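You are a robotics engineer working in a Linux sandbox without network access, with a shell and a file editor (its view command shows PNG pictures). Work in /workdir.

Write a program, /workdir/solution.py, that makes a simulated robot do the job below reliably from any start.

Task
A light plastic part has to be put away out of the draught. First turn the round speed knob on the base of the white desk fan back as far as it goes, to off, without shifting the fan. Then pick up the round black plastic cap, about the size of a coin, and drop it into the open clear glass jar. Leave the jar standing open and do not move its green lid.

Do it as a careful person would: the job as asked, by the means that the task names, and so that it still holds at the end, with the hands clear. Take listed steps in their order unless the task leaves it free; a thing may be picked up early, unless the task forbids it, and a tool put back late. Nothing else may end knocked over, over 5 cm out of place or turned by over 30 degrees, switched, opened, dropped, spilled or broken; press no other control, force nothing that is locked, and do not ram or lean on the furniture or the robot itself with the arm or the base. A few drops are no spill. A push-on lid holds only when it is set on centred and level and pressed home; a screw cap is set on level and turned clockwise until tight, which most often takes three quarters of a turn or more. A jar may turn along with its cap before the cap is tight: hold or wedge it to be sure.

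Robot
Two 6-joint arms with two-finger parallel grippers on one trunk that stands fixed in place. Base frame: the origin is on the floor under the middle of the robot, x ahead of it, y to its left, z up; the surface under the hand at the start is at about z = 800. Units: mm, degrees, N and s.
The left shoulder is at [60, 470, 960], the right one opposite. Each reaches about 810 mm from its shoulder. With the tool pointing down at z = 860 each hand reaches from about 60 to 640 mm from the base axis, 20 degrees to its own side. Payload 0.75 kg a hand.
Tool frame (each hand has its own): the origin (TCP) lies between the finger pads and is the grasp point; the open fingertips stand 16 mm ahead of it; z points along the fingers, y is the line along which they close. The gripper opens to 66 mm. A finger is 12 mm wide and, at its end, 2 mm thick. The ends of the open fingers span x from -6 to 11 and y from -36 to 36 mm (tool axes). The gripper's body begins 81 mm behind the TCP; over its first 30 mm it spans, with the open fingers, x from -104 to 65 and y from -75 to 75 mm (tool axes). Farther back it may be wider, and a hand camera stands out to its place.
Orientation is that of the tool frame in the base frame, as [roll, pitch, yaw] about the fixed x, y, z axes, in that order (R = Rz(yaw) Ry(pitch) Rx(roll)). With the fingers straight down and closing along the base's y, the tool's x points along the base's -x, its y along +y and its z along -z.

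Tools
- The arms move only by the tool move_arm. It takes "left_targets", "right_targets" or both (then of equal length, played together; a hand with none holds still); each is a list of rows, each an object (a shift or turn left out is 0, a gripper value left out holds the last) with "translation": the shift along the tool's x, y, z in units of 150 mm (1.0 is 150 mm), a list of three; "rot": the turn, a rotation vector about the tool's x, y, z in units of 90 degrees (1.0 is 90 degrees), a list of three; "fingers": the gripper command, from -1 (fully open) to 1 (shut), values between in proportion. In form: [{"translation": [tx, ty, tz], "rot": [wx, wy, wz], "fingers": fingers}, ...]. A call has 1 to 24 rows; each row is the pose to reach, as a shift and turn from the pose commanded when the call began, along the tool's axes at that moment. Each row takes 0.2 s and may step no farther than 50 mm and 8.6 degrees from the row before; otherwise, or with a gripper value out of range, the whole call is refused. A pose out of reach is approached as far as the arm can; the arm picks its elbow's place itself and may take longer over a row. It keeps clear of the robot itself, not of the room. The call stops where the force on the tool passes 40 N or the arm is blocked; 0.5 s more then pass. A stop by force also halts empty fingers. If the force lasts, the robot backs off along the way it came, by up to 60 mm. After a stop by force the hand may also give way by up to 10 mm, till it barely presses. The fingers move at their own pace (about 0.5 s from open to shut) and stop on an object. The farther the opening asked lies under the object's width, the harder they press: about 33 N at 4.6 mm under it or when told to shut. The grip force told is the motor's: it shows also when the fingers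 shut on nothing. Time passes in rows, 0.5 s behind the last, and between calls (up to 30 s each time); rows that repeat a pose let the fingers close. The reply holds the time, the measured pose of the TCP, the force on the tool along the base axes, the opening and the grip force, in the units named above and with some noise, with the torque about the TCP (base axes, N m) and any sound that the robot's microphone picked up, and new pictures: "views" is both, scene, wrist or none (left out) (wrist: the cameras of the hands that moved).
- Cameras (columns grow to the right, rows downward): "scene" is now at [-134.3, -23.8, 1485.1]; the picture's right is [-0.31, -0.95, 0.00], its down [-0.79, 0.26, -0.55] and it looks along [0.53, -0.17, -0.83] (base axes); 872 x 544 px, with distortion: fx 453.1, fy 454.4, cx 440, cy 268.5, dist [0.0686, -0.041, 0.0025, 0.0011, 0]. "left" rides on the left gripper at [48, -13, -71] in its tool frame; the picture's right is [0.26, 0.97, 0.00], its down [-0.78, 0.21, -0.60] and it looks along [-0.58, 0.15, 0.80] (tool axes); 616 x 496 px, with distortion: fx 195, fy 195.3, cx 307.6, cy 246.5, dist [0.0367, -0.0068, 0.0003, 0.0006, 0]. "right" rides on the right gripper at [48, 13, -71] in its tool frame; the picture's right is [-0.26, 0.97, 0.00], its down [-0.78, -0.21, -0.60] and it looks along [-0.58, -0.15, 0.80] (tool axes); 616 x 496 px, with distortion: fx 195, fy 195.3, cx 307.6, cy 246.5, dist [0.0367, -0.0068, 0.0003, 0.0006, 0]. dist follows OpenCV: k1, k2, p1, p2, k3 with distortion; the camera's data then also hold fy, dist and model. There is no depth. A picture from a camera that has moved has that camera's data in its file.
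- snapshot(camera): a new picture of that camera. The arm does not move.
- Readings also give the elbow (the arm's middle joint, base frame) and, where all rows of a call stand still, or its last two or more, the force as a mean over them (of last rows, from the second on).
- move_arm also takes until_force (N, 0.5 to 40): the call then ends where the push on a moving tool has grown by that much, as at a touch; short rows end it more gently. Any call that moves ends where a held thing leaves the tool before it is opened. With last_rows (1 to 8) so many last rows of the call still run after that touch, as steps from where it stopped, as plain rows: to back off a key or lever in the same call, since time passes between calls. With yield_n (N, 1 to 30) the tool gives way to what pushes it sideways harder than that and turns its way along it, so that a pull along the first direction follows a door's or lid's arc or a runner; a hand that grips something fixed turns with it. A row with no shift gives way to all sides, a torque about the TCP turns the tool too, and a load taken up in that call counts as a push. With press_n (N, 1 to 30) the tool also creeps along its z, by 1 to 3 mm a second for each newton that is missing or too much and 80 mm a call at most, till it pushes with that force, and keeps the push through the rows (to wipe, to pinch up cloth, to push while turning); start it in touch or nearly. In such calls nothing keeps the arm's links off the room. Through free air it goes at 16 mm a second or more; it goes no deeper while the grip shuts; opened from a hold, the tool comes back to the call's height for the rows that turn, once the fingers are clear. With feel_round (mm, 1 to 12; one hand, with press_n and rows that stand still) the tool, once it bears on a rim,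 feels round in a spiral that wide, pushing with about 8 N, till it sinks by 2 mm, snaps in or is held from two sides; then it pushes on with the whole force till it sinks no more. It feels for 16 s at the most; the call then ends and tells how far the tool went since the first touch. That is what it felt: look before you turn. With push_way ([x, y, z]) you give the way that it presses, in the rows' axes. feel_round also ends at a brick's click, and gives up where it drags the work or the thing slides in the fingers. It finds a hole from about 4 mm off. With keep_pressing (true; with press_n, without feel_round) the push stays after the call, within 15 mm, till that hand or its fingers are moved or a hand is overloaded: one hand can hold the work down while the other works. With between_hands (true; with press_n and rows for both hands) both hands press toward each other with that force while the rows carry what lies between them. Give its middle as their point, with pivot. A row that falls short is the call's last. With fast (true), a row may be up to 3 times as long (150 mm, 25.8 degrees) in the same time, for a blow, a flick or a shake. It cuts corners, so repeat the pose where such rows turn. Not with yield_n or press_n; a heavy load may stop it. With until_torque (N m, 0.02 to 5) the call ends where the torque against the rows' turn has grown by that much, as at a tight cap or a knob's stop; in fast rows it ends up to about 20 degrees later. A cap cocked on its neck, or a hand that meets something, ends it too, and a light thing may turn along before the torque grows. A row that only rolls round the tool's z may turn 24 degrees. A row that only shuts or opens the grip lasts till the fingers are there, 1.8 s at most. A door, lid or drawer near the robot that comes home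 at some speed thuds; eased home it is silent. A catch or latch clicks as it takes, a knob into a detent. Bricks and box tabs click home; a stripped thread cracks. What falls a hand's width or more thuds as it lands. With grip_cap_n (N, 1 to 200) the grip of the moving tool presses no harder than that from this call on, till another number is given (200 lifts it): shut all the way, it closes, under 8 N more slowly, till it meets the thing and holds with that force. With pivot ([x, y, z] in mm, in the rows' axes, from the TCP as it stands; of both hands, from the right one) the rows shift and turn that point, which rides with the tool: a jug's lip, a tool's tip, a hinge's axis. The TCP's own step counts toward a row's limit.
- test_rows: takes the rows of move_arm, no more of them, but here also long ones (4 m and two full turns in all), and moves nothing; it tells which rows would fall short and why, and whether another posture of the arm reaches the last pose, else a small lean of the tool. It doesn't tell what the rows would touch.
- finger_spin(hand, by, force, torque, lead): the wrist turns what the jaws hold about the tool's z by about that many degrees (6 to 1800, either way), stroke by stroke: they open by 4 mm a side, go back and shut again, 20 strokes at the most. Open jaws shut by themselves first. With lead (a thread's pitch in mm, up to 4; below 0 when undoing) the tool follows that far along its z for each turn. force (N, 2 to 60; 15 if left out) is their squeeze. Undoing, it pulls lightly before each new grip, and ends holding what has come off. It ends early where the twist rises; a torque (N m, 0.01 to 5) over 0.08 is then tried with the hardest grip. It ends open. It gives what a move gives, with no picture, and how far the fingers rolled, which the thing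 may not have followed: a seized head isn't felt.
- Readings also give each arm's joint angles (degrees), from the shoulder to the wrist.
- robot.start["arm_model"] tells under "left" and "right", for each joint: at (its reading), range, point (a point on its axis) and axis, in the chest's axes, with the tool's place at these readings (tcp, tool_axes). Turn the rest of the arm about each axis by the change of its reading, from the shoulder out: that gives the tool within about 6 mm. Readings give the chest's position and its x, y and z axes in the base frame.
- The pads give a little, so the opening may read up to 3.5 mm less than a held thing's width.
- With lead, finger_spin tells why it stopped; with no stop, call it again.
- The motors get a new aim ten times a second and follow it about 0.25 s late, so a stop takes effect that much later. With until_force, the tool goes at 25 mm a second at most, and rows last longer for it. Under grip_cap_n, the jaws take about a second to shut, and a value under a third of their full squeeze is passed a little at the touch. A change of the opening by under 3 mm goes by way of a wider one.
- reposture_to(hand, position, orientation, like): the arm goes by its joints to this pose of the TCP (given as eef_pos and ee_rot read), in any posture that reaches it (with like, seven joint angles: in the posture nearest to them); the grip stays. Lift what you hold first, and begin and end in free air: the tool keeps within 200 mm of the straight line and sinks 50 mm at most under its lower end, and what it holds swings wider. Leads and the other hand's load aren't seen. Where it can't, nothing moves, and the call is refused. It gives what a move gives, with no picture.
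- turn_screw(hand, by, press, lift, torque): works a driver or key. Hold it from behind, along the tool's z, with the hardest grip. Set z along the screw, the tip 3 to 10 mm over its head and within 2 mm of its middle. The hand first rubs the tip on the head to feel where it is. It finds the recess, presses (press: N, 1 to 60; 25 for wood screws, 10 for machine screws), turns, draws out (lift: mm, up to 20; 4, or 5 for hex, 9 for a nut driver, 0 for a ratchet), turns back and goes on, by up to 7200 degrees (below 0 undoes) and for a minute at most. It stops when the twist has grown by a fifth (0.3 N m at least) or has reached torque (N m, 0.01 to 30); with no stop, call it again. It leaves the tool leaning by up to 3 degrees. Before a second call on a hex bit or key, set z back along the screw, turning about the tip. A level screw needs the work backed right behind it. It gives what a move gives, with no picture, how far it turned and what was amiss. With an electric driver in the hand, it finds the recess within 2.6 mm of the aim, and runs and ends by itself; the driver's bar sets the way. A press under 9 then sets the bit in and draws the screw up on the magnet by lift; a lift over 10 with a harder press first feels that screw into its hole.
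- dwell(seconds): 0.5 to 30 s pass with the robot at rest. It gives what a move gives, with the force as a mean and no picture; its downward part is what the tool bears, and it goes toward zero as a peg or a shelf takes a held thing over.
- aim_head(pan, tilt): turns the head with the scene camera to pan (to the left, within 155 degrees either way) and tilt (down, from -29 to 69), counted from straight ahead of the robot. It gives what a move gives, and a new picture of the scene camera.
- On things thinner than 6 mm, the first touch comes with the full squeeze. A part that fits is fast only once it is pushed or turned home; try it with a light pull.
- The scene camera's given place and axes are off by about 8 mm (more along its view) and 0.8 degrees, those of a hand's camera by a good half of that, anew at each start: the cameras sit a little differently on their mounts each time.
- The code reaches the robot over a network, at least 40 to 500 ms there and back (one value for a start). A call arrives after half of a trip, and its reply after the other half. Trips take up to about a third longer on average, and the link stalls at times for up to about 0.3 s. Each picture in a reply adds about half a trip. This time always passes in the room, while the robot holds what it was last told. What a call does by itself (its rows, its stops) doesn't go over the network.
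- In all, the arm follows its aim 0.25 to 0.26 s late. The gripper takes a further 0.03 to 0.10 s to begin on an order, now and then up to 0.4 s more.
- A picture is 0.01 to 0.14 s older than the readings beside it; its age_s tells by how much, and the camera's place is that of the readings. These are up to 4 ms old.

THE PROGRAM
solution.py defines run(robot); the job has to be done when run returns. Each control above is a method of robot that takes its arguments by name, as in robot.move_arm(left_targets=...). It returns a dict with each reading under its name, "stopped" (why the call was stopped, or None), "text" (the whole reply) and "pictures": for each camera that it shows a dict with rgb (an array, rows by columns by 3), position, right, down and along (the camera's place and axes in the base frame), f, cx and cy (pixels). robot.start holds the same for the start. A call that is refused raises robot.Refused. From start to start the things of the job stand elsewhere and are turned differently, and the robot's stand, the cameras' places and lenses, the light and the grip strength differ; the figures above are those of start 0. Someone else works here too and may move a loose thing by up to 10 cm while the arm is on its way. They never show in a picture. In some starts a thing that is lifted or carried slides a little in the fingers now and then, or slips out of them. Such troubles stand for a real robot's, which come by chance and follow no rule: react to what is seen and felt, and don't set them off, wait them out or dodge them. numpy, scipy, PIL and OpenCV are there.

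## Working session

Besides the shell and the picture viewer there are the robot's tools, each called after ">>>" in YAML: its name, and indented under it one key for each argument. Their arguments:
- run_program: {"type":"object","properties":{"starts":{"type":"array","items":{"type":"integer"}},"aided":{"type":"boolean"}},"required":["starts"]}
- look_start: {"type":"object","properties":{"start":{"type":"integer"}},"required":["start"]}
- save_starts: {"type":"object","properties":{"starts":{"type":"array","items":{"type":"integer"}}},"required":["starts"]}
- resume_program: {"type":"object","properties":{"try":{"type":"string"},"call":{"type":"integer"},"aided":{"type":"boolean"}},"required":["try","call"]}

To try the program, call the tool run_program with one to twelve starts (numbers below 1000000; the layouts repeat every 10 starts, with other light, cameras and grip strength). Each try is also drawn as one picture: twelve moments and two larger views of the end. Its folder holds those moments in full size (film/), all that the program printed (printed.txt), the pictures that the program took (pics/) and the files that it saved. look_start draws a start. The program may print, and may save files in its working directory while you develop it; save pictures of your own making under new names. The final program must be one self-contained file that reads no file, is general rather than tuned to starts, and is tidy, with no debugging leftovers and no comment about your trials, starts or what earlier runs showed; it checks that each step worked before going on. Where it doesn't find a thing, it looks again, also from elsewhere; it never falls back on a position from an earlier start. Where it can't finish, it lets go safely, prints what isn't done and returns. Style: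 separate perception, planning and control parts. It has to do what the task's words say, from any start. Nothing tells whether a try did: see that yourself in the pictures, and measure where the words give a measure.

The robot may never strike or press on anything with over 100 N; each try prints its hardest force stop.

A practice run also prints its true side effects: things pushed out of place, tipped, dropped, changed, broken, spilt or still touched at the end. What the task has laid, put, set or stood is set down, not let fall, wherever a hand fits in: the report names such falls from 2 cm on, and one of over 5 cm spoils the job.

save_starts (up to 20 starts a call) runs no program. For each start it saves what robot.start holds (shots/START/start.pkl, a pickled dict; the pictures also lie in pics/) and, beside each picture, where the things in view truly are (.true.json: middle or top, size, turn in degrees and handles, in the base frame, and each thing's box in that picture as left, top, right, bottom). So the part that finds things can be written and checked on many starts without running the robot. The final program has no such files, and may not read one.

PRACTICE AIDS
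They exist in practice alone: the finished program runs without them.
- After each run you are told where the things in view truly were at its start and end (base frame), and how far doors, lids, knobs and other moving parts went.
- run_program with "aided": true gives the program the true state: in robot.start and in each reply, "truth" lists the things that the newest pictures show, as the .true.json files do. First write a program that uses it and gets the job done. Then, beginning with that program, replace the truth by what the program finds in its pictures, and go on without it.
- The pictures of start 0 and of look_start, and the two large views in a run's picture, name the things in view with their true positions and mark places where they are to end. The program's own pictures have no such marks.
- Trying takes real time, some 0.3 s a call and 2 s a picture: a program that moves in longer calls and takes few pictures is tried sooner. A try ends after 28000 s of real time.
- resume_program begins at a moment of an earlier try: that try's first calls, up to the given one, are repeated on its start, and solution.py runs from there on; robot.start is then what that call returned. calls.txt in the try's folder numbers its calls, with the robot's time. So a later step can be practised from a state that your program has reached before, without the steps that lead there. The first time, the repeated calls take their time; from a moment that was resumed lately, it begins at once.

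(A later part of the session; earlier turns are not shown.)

View /tmp/a.png

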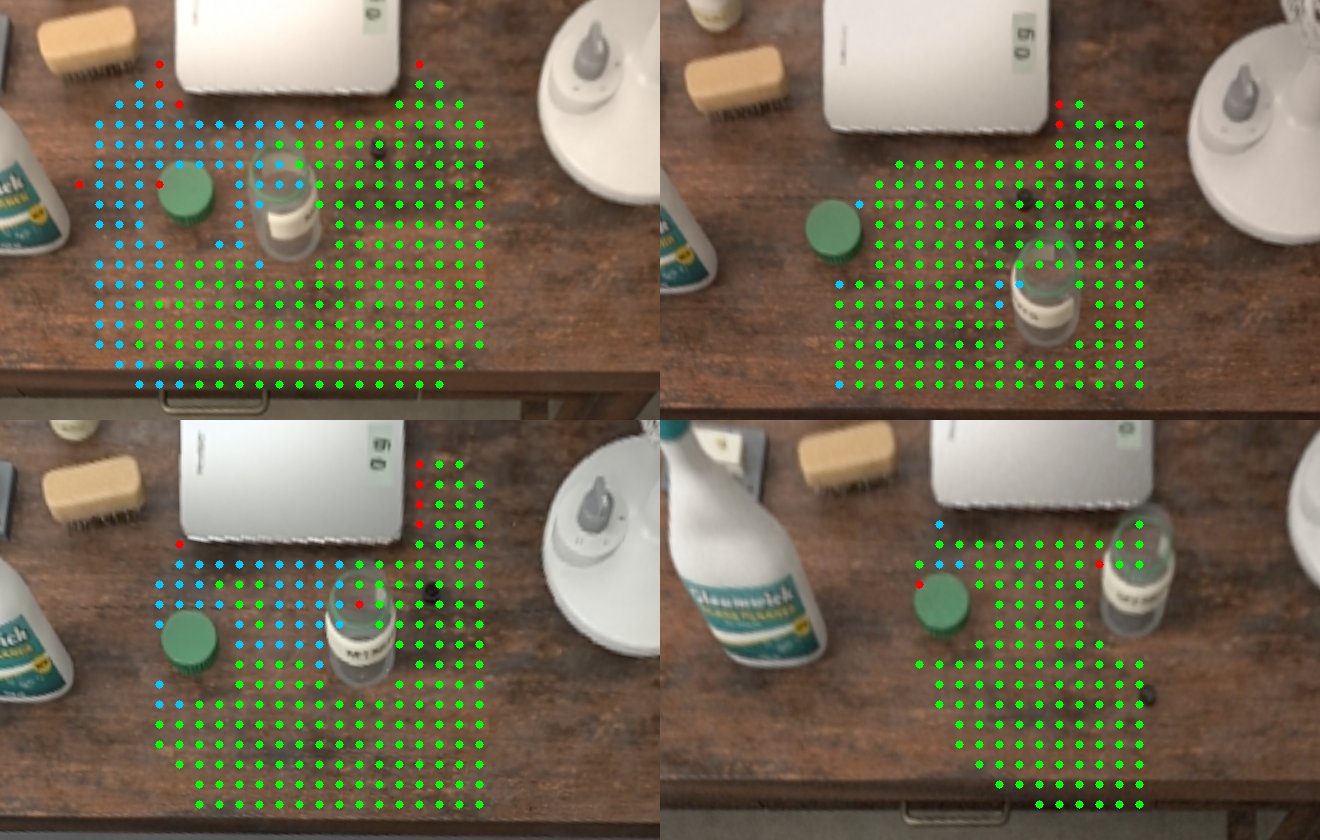

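```bash
cd /workdir/dev; ls -la; cat mk.sh; cat wrap.py; wc -l p1.py p2.py p3.py
```

```text
total 442492
drwxr-xr-x 3 agent agent      4096 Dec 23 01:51 .
drwxr-xr-x 7 agent agent      4096 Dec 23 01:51 ..
-rw-r--r-- 1 agent agent       638 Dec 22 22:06 aid.py
drwxr-xr-x 2 agent agent      4096 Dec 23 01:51 bak026
-rw-r--r-- 1 agent agent 164150512 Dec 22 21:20 bench.pkl
-rw-r--r-- 1 agent agent  75277364 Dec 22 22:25 cand.pkl
-rw-r--r-- 1 agent agent     38523 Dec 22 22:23 captruth.pkl
-rw-r--r-- 1 agent agent       791 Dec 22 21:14 common.py
-rw-r--r-- 1 agent agent       822 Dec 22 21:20 draw.py
-rw-r--r-- 1 agent agent       787 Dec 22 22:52 ev.py
-rw-r--r-- 1 agent agent       757 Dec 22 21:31 fan0.py
-rw-r--r-- 1 agent agent      2645 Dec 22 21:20 geo.py
-rw-r--r-- 1 agent agent     63304 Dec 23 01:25 good_024.py
-rw-r--r-- 1 agent agent     63319 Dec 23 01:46 good_026.py
-rw-r--r-- 1 agent agent       331 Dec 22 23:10 inj.py
-rw-r--r-- 1 agent agent  63592197 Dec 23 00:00 injar.pkl
-rw-r--r-- 1 agent agent     83419 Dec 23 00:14 jarsc.pkl
-rw-r--r-- 1 agent agent      1289 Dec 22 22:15 kin.py
-rw-r--r-- 1 agent agent      1200 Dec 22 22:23 logs.py
-rwxr-xr-x 1 agent agent       218 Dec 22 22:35 mk.sh
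-rw-r--r-- 1 agent agent         2 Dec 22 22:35 nl
-rw-r--r-- 1 agent agent     23857 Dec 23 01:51 p1.py
-rw-r--r-- 1 agent agent     18253 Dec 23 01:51 p2.py
-rw-r--r-- 1 agent agent     25292 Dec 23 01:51 p3.py
-rw-r--r-- 1 agent agent     21312 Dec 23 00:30 p3_v13.py
-rw-r--r-- 1 agent agent      1159 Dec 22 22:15 probe5.py
-rw-r--r-- 1 agent agent      1900 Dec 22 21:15 probe_head.py
-rw-r--r-- 1 agent agent      4432 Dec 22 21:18 reg.py
-rw-r--r-- 1 agent agent     67402 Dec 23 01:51 sol.py
-rw-r--r-- 1 agent agent       850 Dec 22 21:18 t1.py
-rw-r--r-- 1 agent agent      1383 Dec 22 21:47 t10.py
-rw-r--r-- 1 agent agent      1099 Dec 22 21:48 t11.py
-rw-r--r-- 1 agent agent      2352 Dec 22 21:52 t12.py
-rw-r--r-- 1 agent agent       729 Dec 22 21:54 t13.py
-rw-r--r-- 1 agent agent      2235 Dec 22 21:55 t14.py
-rw-r--r-- 1 agent agent       226 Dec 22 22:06 t15.py
-rw-r--r-- 1 agent agent      1160 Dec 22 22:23 t16.py
-rw-r--r-- 1 agent agent       925 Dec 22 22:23 t17.py
-rw-r--r-- 1 agent agent       756 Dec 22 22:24 t18.py
-rw-r--r-- 1 agent agent      2717 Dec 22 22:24 t19.py
-rw-r--r-- 1 agent agent      1647 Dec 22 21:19 t2.py
-rw-r--r-- 1 agent agent      1029 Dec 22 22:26 t20.py
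-rw-r--r-- 1 agent agent       782 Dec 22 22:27 t21.py
-rw-r--r-- 1 agent agent      2055 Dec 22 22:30 t22.py
-rw-r--r-- 1 agent agent       970 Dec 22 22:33 t23.py
-rw-r--r-- 1 agent agent       829 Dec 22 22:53 t24.py
-rw-r--r-- 1 agent agent      1235 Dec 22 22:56 t25.py
-rw-r--r-- 1 agent agent       851 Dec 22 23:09 t26.py
-rw-r--r-- 1 agent agent       644 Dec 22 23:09 t27.py
-rw-r--r-- 1 agent agent       893 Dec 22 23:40 t28.py
-rw-r--r-- 1 agent agent       488 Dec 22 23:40 t29.py
-rw-r--r-- 1 agent agent       653 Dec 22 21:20 t3.py
-rw-r--r-- 1 agent agent       870 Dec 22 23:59 t30.py
-rw-r--r-- 1 agent agent       853 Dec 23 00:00 t31.py
-rw-r--r-- 1 agent agent      1106 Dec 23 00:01 t32.py
-rw-r--r-- 1 agent agent       309 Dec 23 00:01 t33.py
-rw-r--r-- 1 agent agent       372 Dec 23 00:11 t34.py
-rw-r--r-- 1 agent agent       721 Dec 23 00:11 t35.py
-rw-r--r-- 1 agent agent      1611 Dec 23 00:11 t36.py
-rw-r--r-- 1 agent agent      1378 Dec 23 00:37 t37.py
-rw-r--r-- 1 agent agent       499 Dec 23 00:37 t38.py
-rw-r--r-- 1 agent agent       748 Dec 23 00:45 t39.py
-rw-r--r-- 1 agent agent      1041 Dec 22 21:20 t4.py
-rw-r--r-- 1 agent agent       866 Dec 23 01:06 t40.py
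-rw-r--r-- 1 agent agent       378 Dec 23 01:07 t41.py
-rw-r--r-- 1 agent agent       752 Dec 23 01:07 t42.py
-rw-r--r-- 1 agent agent       854 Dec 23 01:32 t43.py
-rw-r--r-- 1 agent agent      1495 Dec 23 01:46 t44.py
-rw-r--r-- 1 agent agent      1037 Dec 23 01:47 t45.py
-rw-r--r-- 1 agent agent       687 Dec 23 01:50 t46.py
-rw-r--r-- 1 agent agent       930 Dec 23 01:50 t47.py
-rw-r--r-- 1 agent agent      1395 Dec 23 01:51 t48.py
-rw-r--r-- 1 agent agent       855 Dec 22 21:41 t5.py
-rw-r--r-- 1 agent agent      1357 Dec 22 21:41 t6.py
-rw-r--r-- 1 agent agent       829 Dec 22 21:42 t7.py
-rw-r--r-- 1 agent agent       591 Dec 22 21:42 t8.py
-rw-r--r-- 1 agent agent      1971 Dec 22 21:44 t9.py
-rwxr-xr-x 1 agent agent       183 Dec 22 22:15 tr.sh
-rw-r--r-- 1 agent agent 149373692 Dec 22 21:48 views4.pkl
-rw-r--r-- 1 agent agent      4532 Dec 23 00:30 wrap.py
#!/bin/bash
cd /workdir/dev; cat p1.py p2.py p3.py > sol.py
if [ "$1" = final ]; then cp sol.py ../solution.py; else cat sol.py wrap.py > ../solution.py; fi
python -m py_compile ../solution.py && rm -rf ../__pycache__


# ---------------- DEV WRAPPER ----------------
import pickle as _pk, time as _time, traceback as _tb
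np.set_printoptions(suppress=True, precision=1, linewidth=200)
_TR = open('trace.txt', 'w')
_print = print
def _tr(*a): _print(*a, file=_TR, flush=True)
def print(*a): _tr(*a); _print(*a)
_LOG = []; _MOV = []; _TRUTH = {}; _JOB = []
class _Spy:
    def __init__(s, r):
        s._r = r; s.start = r.start; s.Refused = r.Refused; s._note(r.start)
    def _note(s, rep):
        for t in rep.get('truth') or []:
            _TRUTH[t['name']] = t
    def __getattr__(s, n):
        f = getattr(s._r, n)
        def g(**k):
            rep = f(**k); s._note(rep)
            rows = k.get('right_targets') or k.get('left_targets') or []
            d = _TRUTH.get('desk fan speed dial', {}); c = _TRUTH.get('hinge cap', {}); j = _TRUTH.get('nut jar', {})
            st = [x.name for x in _tb.extract_stack() if x.filename == __file__][3:-1]
            pose = _JOB[0].hand.pose() if _JOB and _JOB[0].hand else ''
            _Spy.n = getattr(_Spy, 'n', 0) + 1
            _tr(_Spy.n, f"t={rep.get('time')}", '>'.join(x for x in st if not x.startswith('_') and x not in ('persist',))[-70:], len(rows), rep.get('right_eef_pos'), 'w', rep.get('right_grip_width'), rep.get('right_grip_force'), 'F', rep.get('right_wrist_force'), rep.get('stopped') or '', rep.get('heard') or '',
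                  *(('| knob', d.get('centre'), d.get('now'), 'cap', c.get('centre'), c.get('tilt'), 'jar', j.get('centre')) if rep.get('truth') else ()))
            return rep
        return g
_look = GuidedHand.look
def _look2(self, *a, **k):
    v = _look(self, *a, **k)
    _tr('     look', len(_LOG), 'located', self.located, 'pose', self.pose(), 'offset', self.offset, 'twist', turn_vector(self.twist), 'mount', self.mount + TIP)
    _LOG.append(dict(kind='hand', call=_Spy.n, view={**v.__dict__, 'rgb': v.rgb.astype(np.uint8), 'free': v.free.astype(np.uint8)}, truth=dict(_TRUTH), opening=self.arm.opening, frame=self.frame(), located=self.located, reading=self.arm.reading(), mount=self.mount,
                     stack=[x.name for x in _tb.extract_stack() if x.filename == __file__]))
    return v
GuidedHand.look = _look2
_mk = measure_knob
def measure_knob(*a, **k):
    r = _mk(*a, **k); _tr('     knob', r and (r[0], round(wrap(270 - r[1]), 1))); return r
_fc = CapStep.sightings
def _fc2(self, view, *a):
    R = _fc(self, view, *a)
    _tr('     cap', *[f"{r[:2]} {colour_hole(view, area_round(r, 30))[30, 30]:.2f} {round_rim(view, area_round(r, 30), 9.5)[30, 30]:.2f}" for r in R[:3]])
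    return R
CapStep.sightings = _fc2
_fj = find_jar
def find_jar(*a, **k):
    r = _fj(*a, **k); _tr('     jar', r); return r
_pp = plan_path
def plan_path(w, a, b, o):
    t = _time.process_time(); r = _pp(w, a, b, o)
    P = np.vstack([np.linspace(x, y, 20) for x, y in zip(r, r[1:])]); f, bo, st = w.assess(P, o)
    _tr('     path', a, '->', b, len(r), 'min', round(f.min()), round(bo.min()), round(st.max(), 1), 'cpu', round(_time.process_time() - t, 1)); return r
_lh = Pilot.look_from_head
def _lh2(self, *a, **k):
    v = _lh(self, *a, **k)
    _LOG.append(dict(kind='head', call=_Spy.n, view={**v.__dict__, 'rgb': v.rgb.astype(np.uint8), 'free': v.free.astype(np.uint8)}, truth=dict(_TRUTH), stack=[x.name for x in _tb.extract_stack() if x.filename == __file__]))
    return v
Pilot.look_from_head = _lh2
_sd = Arm._send
def _sd2(self, *a, **k):
    try: _sd(self, *a, **k)
    except NotDone:
        _tr('     TEXT', self.reply['text'][:400]); raise
    p, ax = self.reading()
    if self.side == 'right': _MOV.append(dict(n=_Spy.n, aim=self.aim, read=(p, ax), q=self.reply['right_joint angles'], F=self.reply['right_wrist_force'], M=self.reply['right_ft_torque'], w=self.opening, rows=len(a[0]), stack=[x.name for x in _tb.extract_stack() if x.filename == __file__]))
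    if len(a[0]) > 2: _tr('     lead', self.aim[0] - p, turn_vector(self.aim[1] @ ax.T))
Arm._send = _sd2
_ji = Pilot.__init__
def _ji2(self, *a):
    _ji(self, *a); _JOB.append(self)
Pilot.__init__ = _ji2
_run = run
def run(robot):
    try:
        _run(_Spy(robot))
    except Exception:
        print(_tb.format_exc())
    finally:
        j = _JOB[0]
        sc = j.hand and j.hand.bench.scene
        w = j.world
        _tr('world', w and (w.fan, w.jar))
        _pk.dump(dict(log=_LOG, mov=_MOV, scene=sc and {**sc.__dict__, 'rgb': sc.rgb.astype(np.uint8), 'free': sc.free.astype(np.uint8)}, fan=w and dict(w.fan.__dict__), jar=w and w.jar), open('log.pkl', 'wb'))
  513 p1.py
  362 p2.py
  573 p3.py
 1448 total
```

```bash
cd /workdir/dev; cat p3.py
```

```text
# ======================================================================================
# Control
# ======================================================================================

class Mirror:
    """The robot as a mirror shows it, so that the right arm's code can work the left arm."""

    FLIP = np.array([1.0, -1.0, 1.0])
    OTHER = {"left": "right", "right": "left", "scene": "scene"}

    def __init__(self, robot):
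        self.robot = robot
        self.start = self._reply(robot.dwell(seconds=0.5))

    def _picture(self, picture):
        rgb = np.ascontiguousarray(np.fliplr(picture["rgb"]))
        return dict(picture, rgb=rgb, cx=rgb.shape[1] - 1 - picture["cx"],
                    dist=np.multiply(picture.get("dist", 0.0), [1, 1, 1, -1, 1]),
                    position=self.FLIP * picture["position"], right=-self.FLIP * picture["right"],
                    down=self.FLIP * picture["down"], along=self.FLIP * picture["along"])

    def _reply(self, reply):
        pictures = reply.get("pictures") or {}
        image = dict(reply, pictures={self.OTHER[c]: self._picture(pictures[c]) for c in pictures})
        for side in ("left", "right"):
            for name, signs in (("eef_pos", self.FLIP), ("ee_rot", -self.FLIP), ("grip_width", 1)):
                if f"{side}_{name}" in reply:
                    image[f"{self.OTHER[side]}_{name}"] = signs * reply[f"{side}_{name}"]
        return image

    def move_arm(self, left_targets=None, right_targets=None, **options):
        for side, rows in (("right", left_targets), ("left", right_targets)):
            if rows:
                options[f"{side}_targets"] = [
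                    dict(row, translation=(self.FLIP * row["translation"]).tolist(),
                         rot=(-self.FLIP * row["rot"]).tolist()) for row in rows]
        return self._reply(self.robot.move_arm(**options))

    def aim_head(self, pan, tilt):
        return self._reply(self.robot.aim_head(pan=-pan, tilt=tilt))

    def snapshot(self, camera):
        return self._reply(self.robot.snapshot(camera=self.OTHER[camera]))


class Arm:
    """Moves one arm in the frame of its own readings."""

    MOST_ROWS, LONGEST_ROW = 24, 33.0

    def __init__(self, robot, side):
        self.robot, self.side, self.reply = robot, side, robot.start
        self.aim = self.reading()

    def reading(self):
        """The TCP's place and axes."""
        angles = self.reply[f"{self.side}_ee_rot"]
        return (np.array(self.reply[f"{self.side}_eef_pos"], float),
                Rotation.from_euler("xyz", angles, degrees=True).as_matrix())

    @property
    def opening(self):
        return float(self.reply[f"{self.side}_grip_width"])

    def _send(self, frames, opening=None, **options):
        place, axes = self.aim
        rows = [{"translation": ((p - place) @ axes / 150).tolist(),
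                 "rot": (turn_vector(axes.T @ a) / 90).tolist()} for p, a in frames]
        if opening is not None:
            rows[-1]["fingers"] = float(np.clip(1 - 2 * opening / FULL_OPENING, -1, 1))
        self.reply = self.robot.move_arm(**{f"{self.side}_targets": rows}, **options)
        self.aim = frames[-1]
        if self.reply["stopped"] or "out of reach" in self.reply["text"]:
            self.aim = self.reading()
            raise NotDone(f"a move ended early ({self.reply['stopped'] or 'out of reach'})")

    def follow(self, frames):
        """Command (place, axes) frames on straight legs."""
        rows = subdivide([self.aim] + frames, self.LONGEST_ROW)
        for first in range(0, len(rows), self.MOST_ROWS):
            self._send(rows[first:first + self.MOST_ROWS])


class RightArm(Arm):
    """The working arm.  Friction holds a joint while its command is within a band round it, so
    the command is led to the band's edge to move the joint, and back inside to rest it."""

    BAND_MIDDLE = np.array([0.0, -0.85, 0.2, 0.0, 0.0, 0.0])
    HALF_BAND = np.array([0.2, 1.0, 0.35, 0.25, 0.3, 0.25])
    LEAST_CHANGE = np.array([0.05, 0.1, 0.1, 0.15, 0.15, 0.3])

    def __init__(self, robot):
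        super().__init__(robot, "right")
        self.middle = self.BAND_MIDDLE.copy()
        self.edge = np.zeros(6)     # the edge of its band to which each joint was last led

    def _joints_and_lead(self):
        """The joints and the command's lead on them; the bands shift so as to hold that lead."""
        joints = joints_of(*self.reading())
        lead = np.clip(joints_of(*self.aim) - joints, self.BAND_MIDDLE - self.HALF_BAND - 1.5,
                       self.BAND_MIDDLE + self.HALF_BAND + 1.5)
        self.middle = np.clip(self.middle, lead - self.HALF_BAND, lead + self.HALF_BAND)
        return joints, lead

    def _resting(self):
        """The command, drawn back from the edges so that the joints do not creep on."""
        back, self.edge = 0.5 * self.edge * self.HALF_BAND, np.zeros(6)
        return frame_of(joints_of(*self.aim) - back) if back.any() else self.aim

    def lead(self, frames, step):
        joints, lead = self._joints_and_lead()
        commands = []
        for frame in subdivide([self.reading()] + frames, step):
            wanted = joints_of(*frame)
            change = wanted - joints
            moving = np.abs(change) > self.LEAST_CHANGE
            self.middle += (self.BAND_MIDDLE - self.middle) * np.minimum(np.abs(change) / 10, 1)
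            self.edge = np.where(moving, np.sign(change), self.edge)
            lead = np.where(moving, self.middle + self.edge * self.HALF_BAND, lead)
            joints = np.where(moving, wanted, joints)
            commands.append(frame_of(wanted + lead))
        self.follow(commands)

    def set_fingers(self, opening, **options):
        self._send([self._resting()] * 2, opening, **options)

    def picture(self):
        self._send([self._resting()], views="wrist")
        return self.reply["pictures"][self.side]


class GuidedHand:
    """The right hand, steered in the bench map's frame with the help of its camera."""

    def __init__(self, arm, bench):
        self.arm, self.bench = arm, bench
        self.offset, self.twist = np.zeros(3), np.eye(3)    # from the readings to the truth
        self.mount = HAND_CAMERA - TIP
        self.finger_views = []
        self.ever_located = False
        self.located = False

    def frame(self):
        """The true tip point and tool axes."""
        place, axes = self.arm.reading()
        return place + axes @ TIP + self.offset, self.twist @ axes

    def pose(self):
        return pose_of(*self.frame())

    def miss(self, pose):
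        return self.frame()[0] - pose[:3]

    def look(self, calibrate=False):
        """Take a picture, locate it on the bench and so learn where the hand truly is."""
        view = View(self.arm.picture())
        read_place, read_axes = self.arm.reading()
        mount_axes = read_axes.T @ view.axes
        if calibrate:
            self.finger_views = self.finger_views[:6] + [(view, self.arm.opening)]
            self.mount = measure_mount(self.finger_views, mount_axes)
        hide_fingers(view, self.arm.opening, self.mount, mount_axes)
        tip, axes = self.frame()
        view.place, view.axes = tip + axes @ self.mount, axes @ mount_axes
        self.located = self.bench.locate(view, level_map=not self.ever_located)
        if self.located:
            self.ever_located = True
            axes = view.axes @ mount_axes.T
            self.twist = axes @ read_axes.T
            self.offset = view.place - axes @ self.mount - read_place - read_axes @ TIP
        return view

    def move(self, poses, step=30.0):
        axes = self.twist.T @ tool_axes(np.array(poses))
        self.arm.lead([(p[:3] - self.offset - a @ TIP, a) for p, a in zip(poses, axes)], step)

    def settle(self, pose, tolerance):
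        """Go to a pose close by, again and again till the fingertips are there.  The tolerance
        is one number, or one for each of the tool's axes."""
        for _ in range(5):
            if np.linalg.norm(self.miss(pose) @ tool_axes(pose) / tolerance) > 1:
                self.move([pose], 12.0)


class Pilot:
    """Keeps the picture of the world up to date and takes the hand through it."""

    REST = np.array([200.0, -400.0, 1100.0])    # out of the head's view and the other arm's way

    def __init__(self, robot):
        self.robot = robot
        self.left, self.arm = Arm(robot, "left"), RightArm(robot)
        self.hand = self.world = None
        self.jar_in_sight = False

    def clear_the_view(self):
        """Draw both hands back, above the tall things, to their own sides."""
        upright = tool_axes(make_pose(np.zeros(3), 0, 0))
        place = self.left.reading()[0]
        if place[1] < 370:
            self.left.follow([(np.array([230, place[1] + 90, 1130]), upright),
                              (np.array([240, 470, 1170]), upright)])
        place = self.arm.reading()[0]
        self.arm.follow([(np.array([210, place[1], min(place[2], 1150)]), upright),
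                         (self.REST, upright)])
        self.arm.set_fingers(FULL_OPENING)

    def survey(self):
        """Map the bench, find the fan and the jar, and measure the hand's own errors."""
        self.clear_the_view()
        for pan, tilt in ((-10, 52), (-30, 48), (15, 48), (-10, 35)):
            self.robot.aim_head(pan=pan, tilt=tilt)
            scene = self._head_view()
            fan = find_fan(scene)
            if fan is not None:
                break
        else:
            raise NotDone("the fan is not to be seen")
        self.hand = GuidedHand(self.arm, BenchMap(scene))
        self._map_things(scene, fan, doubt=30.0)
        for pose in viewpoints(self.world, self.world.in_front_of_fan(), self.hand.pose(), 5):
            self.travel(pose, guided=False)
            self.hand.look(calibrate=True)
            if self.hand.located:
                break
        else:
            raise NotDone("the hand camera does not recognise the bench")
        self._map_things(scene, find_fan(scene) or fan)
        self.arm.set_fingers(KNOB_OPENING)
        self.look(calibrate=True)
        if self.world.jar is None:
            self.search_jar(self.world.in_front_of_fan())

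    def _map_things(self, scene, fan, doubt=0.0):
        self.world = World(fan, find_jar(scene), find_bottle(scene), find_clutter(scene), doubt)

    def _head_view(self):
        return View(self.robot.snapshot(camera="scene")["pictures"]["scene"])

    def look_from_head(self):
        view, scene = self._head_view(), self.hand.bench.scene
        view.place, view.axes = scene.place, scene.axes
        return view

    def note_jar(self, view):
        known = self.world.jar
        jar = find_jar(view, BENCH_AREA if known is None else area_round(known, 180))
        self.jar_in_sight = jar is not None
        if self.jar_in_sight:
            self.world.jar = jar
        return jar

    def confirm_jar(self, jar):
        """Give up a plan that was made for the jar at this place if it stands there no more."""
        if jar is not None and level_distance(jar, self.world.jar) > 12:
            raise NotDone("the jar has been moved")

    def look(self, calibrate=False):
        """A view of the hand camera; the jar is kept track of, by the head if need be."""
        view = self.hand.look(calibrate)
        self.world.arm_offset = self.hand.offset
        if self.note_jar(view) is None:
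            self.note_jar(self.look_from_head())
        return view

    def search(self, spot, near, count):
        """Look from one place after another till `spot` finds its thing in a view."""
        for pose in viewpoints(self.world, near, self.hand.pose(), count):
            self.travel(pose)
            found = spot(self.look())
            if found is not None:
                return found
        return None

    def search_jar(self, near):
        if self.search(self.note_jar, near, 7) is None:
            raise NotDone("the jar is not to be seen")

    def travel(self, goal, guided=True):
        """Go to a pose round the obstacles; the tighter or lower the way, the more often look."""
        opening, jar = self.arm.opening, self.world.jar
        path = plan_path(self.world, self.hand.pose(), goal, opening)
        poses = np.vstack([np.linspace(a, b, int(pose_distance(a, b) / 22) + 2)[1:]
                           for a, b in zip(path, path[1:])])
        while True:
            fingers, body, strain = self.world.assess(poses, opening)
            room = np.minimum(fingers, body)
            blind = np.maximum(12 * (room - 6), 40)
            blind = np.where(depth_below_rim(poses) > 0, np.minimum(blind, 70), blind)
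            unsure = np.flatnonzero(guided & (pose_distance(poses, self.hand.pose()) > blind))
            count = max(unsure[0], 1) if len(unsure) else len(poses)
            leg, poses = poses[:count], poses[count:]
            easy = room[:count].min() > 20 and strain[:count].max() < 0.8
            self.hand.move(leg, 30 if easy else 12)
            self.hand.settle(leg[-1], max(room[count - 1] / 4, 3))
            if not len(poses):
                return
            self.look()
            self.confirm_jar(jar)

    def withdraw(self):
        """Bring the hand up and clear of everything."""
        poses = high_poses(self.world)
        self.travel(poses[np.argmin(pose_distance(poses, self.hand.pose()) - 2 * poses[:, 2])])

    def hand_over(self):
        """Take this arm to its rest, and give a pilot that is ready to work with the other."""
        self.travel(make_pose(self.REST, 0, 0), guided=False)
        other = Pilot(Mirror(self.robot))
        try:
            persist(other.survey, 3)
        except NotDone:
            other.clear_the_view()
            raise
        return other


class FanStep:
    """Turns the knob anticlockwise in short strokes till it stays behind at its stop."""

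    GRIP = 7.0          # N: the fingers slip on the knob before the fan turns
    OVERRUN = 10.0      # how far the fingers go on past the knob's stop
    READS_OFF = 9.0     # the pointer and the fan's heading are each read to a few degrees

    def __init__(self, pilot):
        self.pilot, self.hand, self.arm, self.world = pilot, pilot.hand, pilot.arm, pilot.world
        self.fan = pilot.world.fan
        self.first_place = None

    def shift(self):
        return level_distance(self.fan.knob, self.first_place)

    def read_knob(self, reach=8.0, calibrate=False):
        """Look at the knob, note its place and tell how far it is from off."""
        for wider in (1, 2):
            found = measure_knob(self.pilot.look(calibrate), self.fan.knob, reach * wider)
            if found:
                self.fan.knob, pointer = found
                if self.first_place is None:
                    self.first_place = self.fan.knob
                return self.fan.angle_to_off(pointer)
        raise NotDone("the fan's knob is not to be seen")

    def centre(self, yaw, lean):
        """Bring the open fingers evenly round the knob, and tell how far it is from off."""
        for _ in range(4):
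            self.hand.settle(knob_pose(self.fan, yaw, lean), (2.2, 1.2, 2.2))
            angle = self.read_knob()
            miss = np.abs(self.hand.miss(knob_pose(self.fan, yaw, lean)) @ self.hand.frame()[1])
            if np.all(miss < [2.5, 1.3, 2.5]):
                break
        if miss.max() > 4:
            raise NotDone("the fingers do not come to lie round the knob")
        return angle

    def swing(self, yaw, to_yaw, lean):
        yaws = np.linspace(yaw, to_yaw, int(abs(to_yaw - yaw) / 4) + 2)[1:]
        poses = knob_pose(self.fan, yaws, lean)
        if self.world.clearance(poses, KNOB_OPENING).min() < -3:
            raise NotDone("the jar has come into the hand's way")
        self.hand.move(poses, 20)

    def stroke(self, yaw, turn, lean):
        self.arm.set_fingers(0, grip_cap_n=self.GRIP)
        if not 25 < self.arm.opening < 36:
            raise NotDone("the fingers did not shut on the knob")
        self.swing(yaw, yaw + turn, lean)
        self.arm.set_fingers(KNOB_OPENING)

    def attempt(self):
        self.arm.set_fingers(KNOB_OPENING)
        self.pilot.travel(plan_approach(self.world))
        self.read_knob(reach=15, calibrate=True)
        yaw, longest, lean = plan_strokes(self.world)
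        self.pilot.travel(knob_pose(self.fan, yaw, lean, back=2), guided=False)
        for _ in range(int(130 / longest) + 4):
            before = self.centre(yaw, lean)
            turn = min(longest, max(before, 0) + self.OVERRUN)
            self.stroke(yaw, turn, lean)
            after = self.read_knob()
            if after < self.READS_OFF and abs(before - after) < self.OVERRUN / 2:
                break
            self.swing(yaw + turn, yaw, lean)
        else:
            raise NotDone("the knob does not go to its stop")
        self.pilot.travel(plan_approach(self.world), guided=False)
        if self.read_knob() > self.READS_OFF:
            raise NotDone("the knob has not stayed at its stop")


class CapStep:
    """Finds the cap, picks it up, drops it into the jar and looks that it lies there."""

    TOUCH, GRIP = 5.0, 20.0     # N: the fingers close gently, so as not to flick the cap away

    def __init__(self, pilot):
        self.begin(pilot, pilot.world.in_front_of_fan())

    def begin(self, pilot, cap):
        self.pilot, self.hand, self.arm, self.world = pilot, pilot.hand, pilot.arm, pilot.world
        self.cap = cap          # where the cap is thought to be
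        self.doubted = []       # places where it seemed to be and was not
        self.beyond = []        # places where it showed, but where this arm cannot grip it
        self.lost_at = None     # where a low view last failed to show it
        self.misses = 0         # after a grip on nothing the next one goes deeper
        self.grasp = None       # the pose in which it was picked up
        self.held = None        # where it lies in the fingers, while they hold it
        self.spot(self.hand.bench.scene)

    def sightings(self, view, reach):
        return [cap for cap in find_caps(view, self.cap, reach, self.doubted)
                if self.world.in_the_open(cap, view.place)]

    def spot(self, view):
        """Note the cap's place if the view shows it within reach, and give a plan to grip it."""
        for cap in self.sightings(view, 260)[:3]:
            plan = plan_grasp(self.world, cap, self.hand.pose())
            if plan is not None:
                self.cap = cap
                return plan
            self.beyond.append(cap)
        return None

    def holding(self):
        """Whether the cap is in the fingers; if it has just left them, note where."""
        if self.held is not None and not 5 < self.arm.opening < 23:
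            self.held, self.cap = None, self.hand.frame()[0]
        return self.held is not None

    def check_hold(self):
        if not self.holding():
            raise NotDone("the cap is not in the fingers")

    def confirm_cap(self, jar, from_above):
        """Look that the cap and the jar have not gone elsewhere, and tell where the cap is.
        Glare can hide it in a low view, so a second look from above overrules that one."""
        expected, seen = self.cap, self.sightings(self.pilot.look(), 130)
        cap = seen[0] if seen else expected
        if level_distance(cap, expected) > 12 or (from_above and not seen):
            self.doubted.append(expected)
            self.cap = cap
            raise NotDone("the cap is not where it was seen")
        if not seen and (self.lost_at is None or level_distance(expected, self.lost_at) > 12):
            self.lost_at = expected
            raise NotDone("the cap does not show between the fingers")
        self.pilot.confirm_jar(jar)
        return cap

    def pick(self, yaw, lean, top):
        """Come down on the cap by stages, looking at each, then grip it and lift it."""
        self.arm.set_fingers(CAP_OPENING)
        jar = self.world.jar
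        self.pilot.travel(raised(grasp_pose(self.cap, yaw, lean), top))
        for height in (min(top, 55.0), 15.0):       # its place is taken from the steeper views
            self.cap = self.confirm_cap(jar, from_above=True)
            self.grasp = raised(grasp_pose(self.cap, yaw, lean), -1.5 * min(self.misses, 2))
            self.hand.settle(raised(self.grasp, height), 1.5 + height / 6)
        for _ in range(4):
            self.confirm_cap(jar, from_above=False)
            if np.all(np.abs(self.hand.miss(self.grasp) + UP) < [2, 2, 2.8]):
                break
            self.hand.settle(self.grasp, 1.8)
        for force in (self.TOUCH, self.GRIP):
            self.arm.set_fingers(0, grip_cap_n=force)
        tip, axes = self.hand.frame()
        self.held = (self.cap - tip) @ axes * [1, 0, 1]
        if not self.holding():
            self.doubted.append(self.cap)
            self.misses += 1
            raise NotDone("the fingers did not shut on the cap")
        self.hand.settle(raised(self.grasp, top), 8.0)

    def drop(self):
        """Bring the cap over the middle of the jar's mouth by stages and let it go."""
        self.check_hold()
        jar, held = self.world.jar, self.held
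        pose = plan_release(self.world, held, self.hand.pose())
        self.pilot.travel(raised(pose, 35))
        for height in (12.0, 0.0, 0.0, 0.0, 0.0):
            self.pilot.look()
            self.check_hold()
            if not self.pilot.jar_in_sight:
                self.pilot.search_jar(jar)
                raise NotDone("the jar was lost from sight")
            self.pilot.confirm_jar(jar)
            pose = release_pose(self.world.jar, held, *pose[3:])
            if np.all(np.abs(self.hand.miss(pose) - 1.5 * UP) < [3.5, 3.5, 5.5]):
                break
            self.hand.settle(raised(pose, height), 3.5)
        else:
            raise NotDone("the cap does not come to hang over the jar's mouth")
        self.held, self.cap = None, self.world.jar
        self.arm.set_fingers(RELEASE_OPENING)
        self.hand.move([raised(pose, 30)], 15)

    def in_jar(self):
        """Look down into the jar for the cap."""
        jar = self.world.jar
        self.pilot.travel(plan_peering(self.world, self.hand.pose()))
        self.arm.set_fingers(CAP_OPENING)
        view = self.pilot.look()
        self.pilot.confirm_jar(jar)
        return self.pilot.jar_in_sight and cap_lies_in(view, self.world.jar)

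    def start_afresh(self):
        """After a search in vain: change arms if two views agree on a place beyond this one."""
        views = [np.sum(level_distance(self.beyond, place) < 8) for place in self.beyond]
        if max(views, default=0) > 1:
            self.begin(self.pilot.hand_over(), Mirror.FLIP * self.beyond[np.argmax(views)])
            raise NotDone("the cap lay out of the working arm's reach")
        self.doubted, self.cap = [], self.world.in_front_of_fan()
        raise NotDone("the cap is not to be seen within reach")

    def attempt(self):
        if not self.holding():
            if level_distance(self.cap, self.world.jar) < JAR_RADIUS + 5 and self.in_jar():
                return
            plan = self.pilot.search(self.spot, self.cap, 8)
            if plan is None:
                if self.grasp is not None and self.in_jar():
                    return
                self.start_afresh()
            self.pick(*plan)
        self.drop()
        if not self.in_jar():
            raise NotDone("the cap is not to be seen in the jar")

    def put_back(self):
        """Set the cap down where it was picked up, if it is still in the fingers."""
        if self.holding():
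            self.pilot.travel(raised(self.grasp, 20))
            self.hand.settle(raised(self.grasp, 1), 2.0)
            self.arm.set_fingers(RELEASE_OPENING)


def persist(step, attempts):
    """Try a step till it works, the attempts are used up or the same trouble keeps coming."""
    troubles = []
    while True:
        try:
            return step()
        except NotDone as trouble:
            troubles.append(str(trouble))
            if len(troubles) == attempts or troubles[-4:] == troubles[-1:] * 4:
                raise
            print(f"Trying again, because {trouble}.")


def run(robot):
    pilot = Pilot(robot)
    to_do = ["the fan is not turned off", "the cap is not seen in the jar"]
    let_go = []
    try:
        persist(pilot.survey, 3)
        fan_step = FanStep(pilot)
        let_go = [lambda: pilot.arm.set_fingers(KNOB_OPENING), pilot.withdraw]
        persist(fan_step.attempt, 6)
        to_do.pop(0)
        print(f"The knob is at its stop, {fan_step.shift():.0f} mm from where it was first seen.")
        cap_step = CapStep(pilot)
        let_go = [cap_step.put_back, lambda: cap_step.pilot.withdraw()]
        persist(cap_step.attempt, 12)
        to_do.pop(0)
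        print("The cap lies in the jar.")
    except (NotDone, robot.Refused) as trouble:
        print(f"Not done: {' and '.join(to_do)}, because {trouble}.")
    for step in let_go:
        try:
            persist(step, 3)
        except (NotDone, robot.Refused) as trouble:
            print(f"Not done: the hand is not free and clear, because {trouble}.")
```

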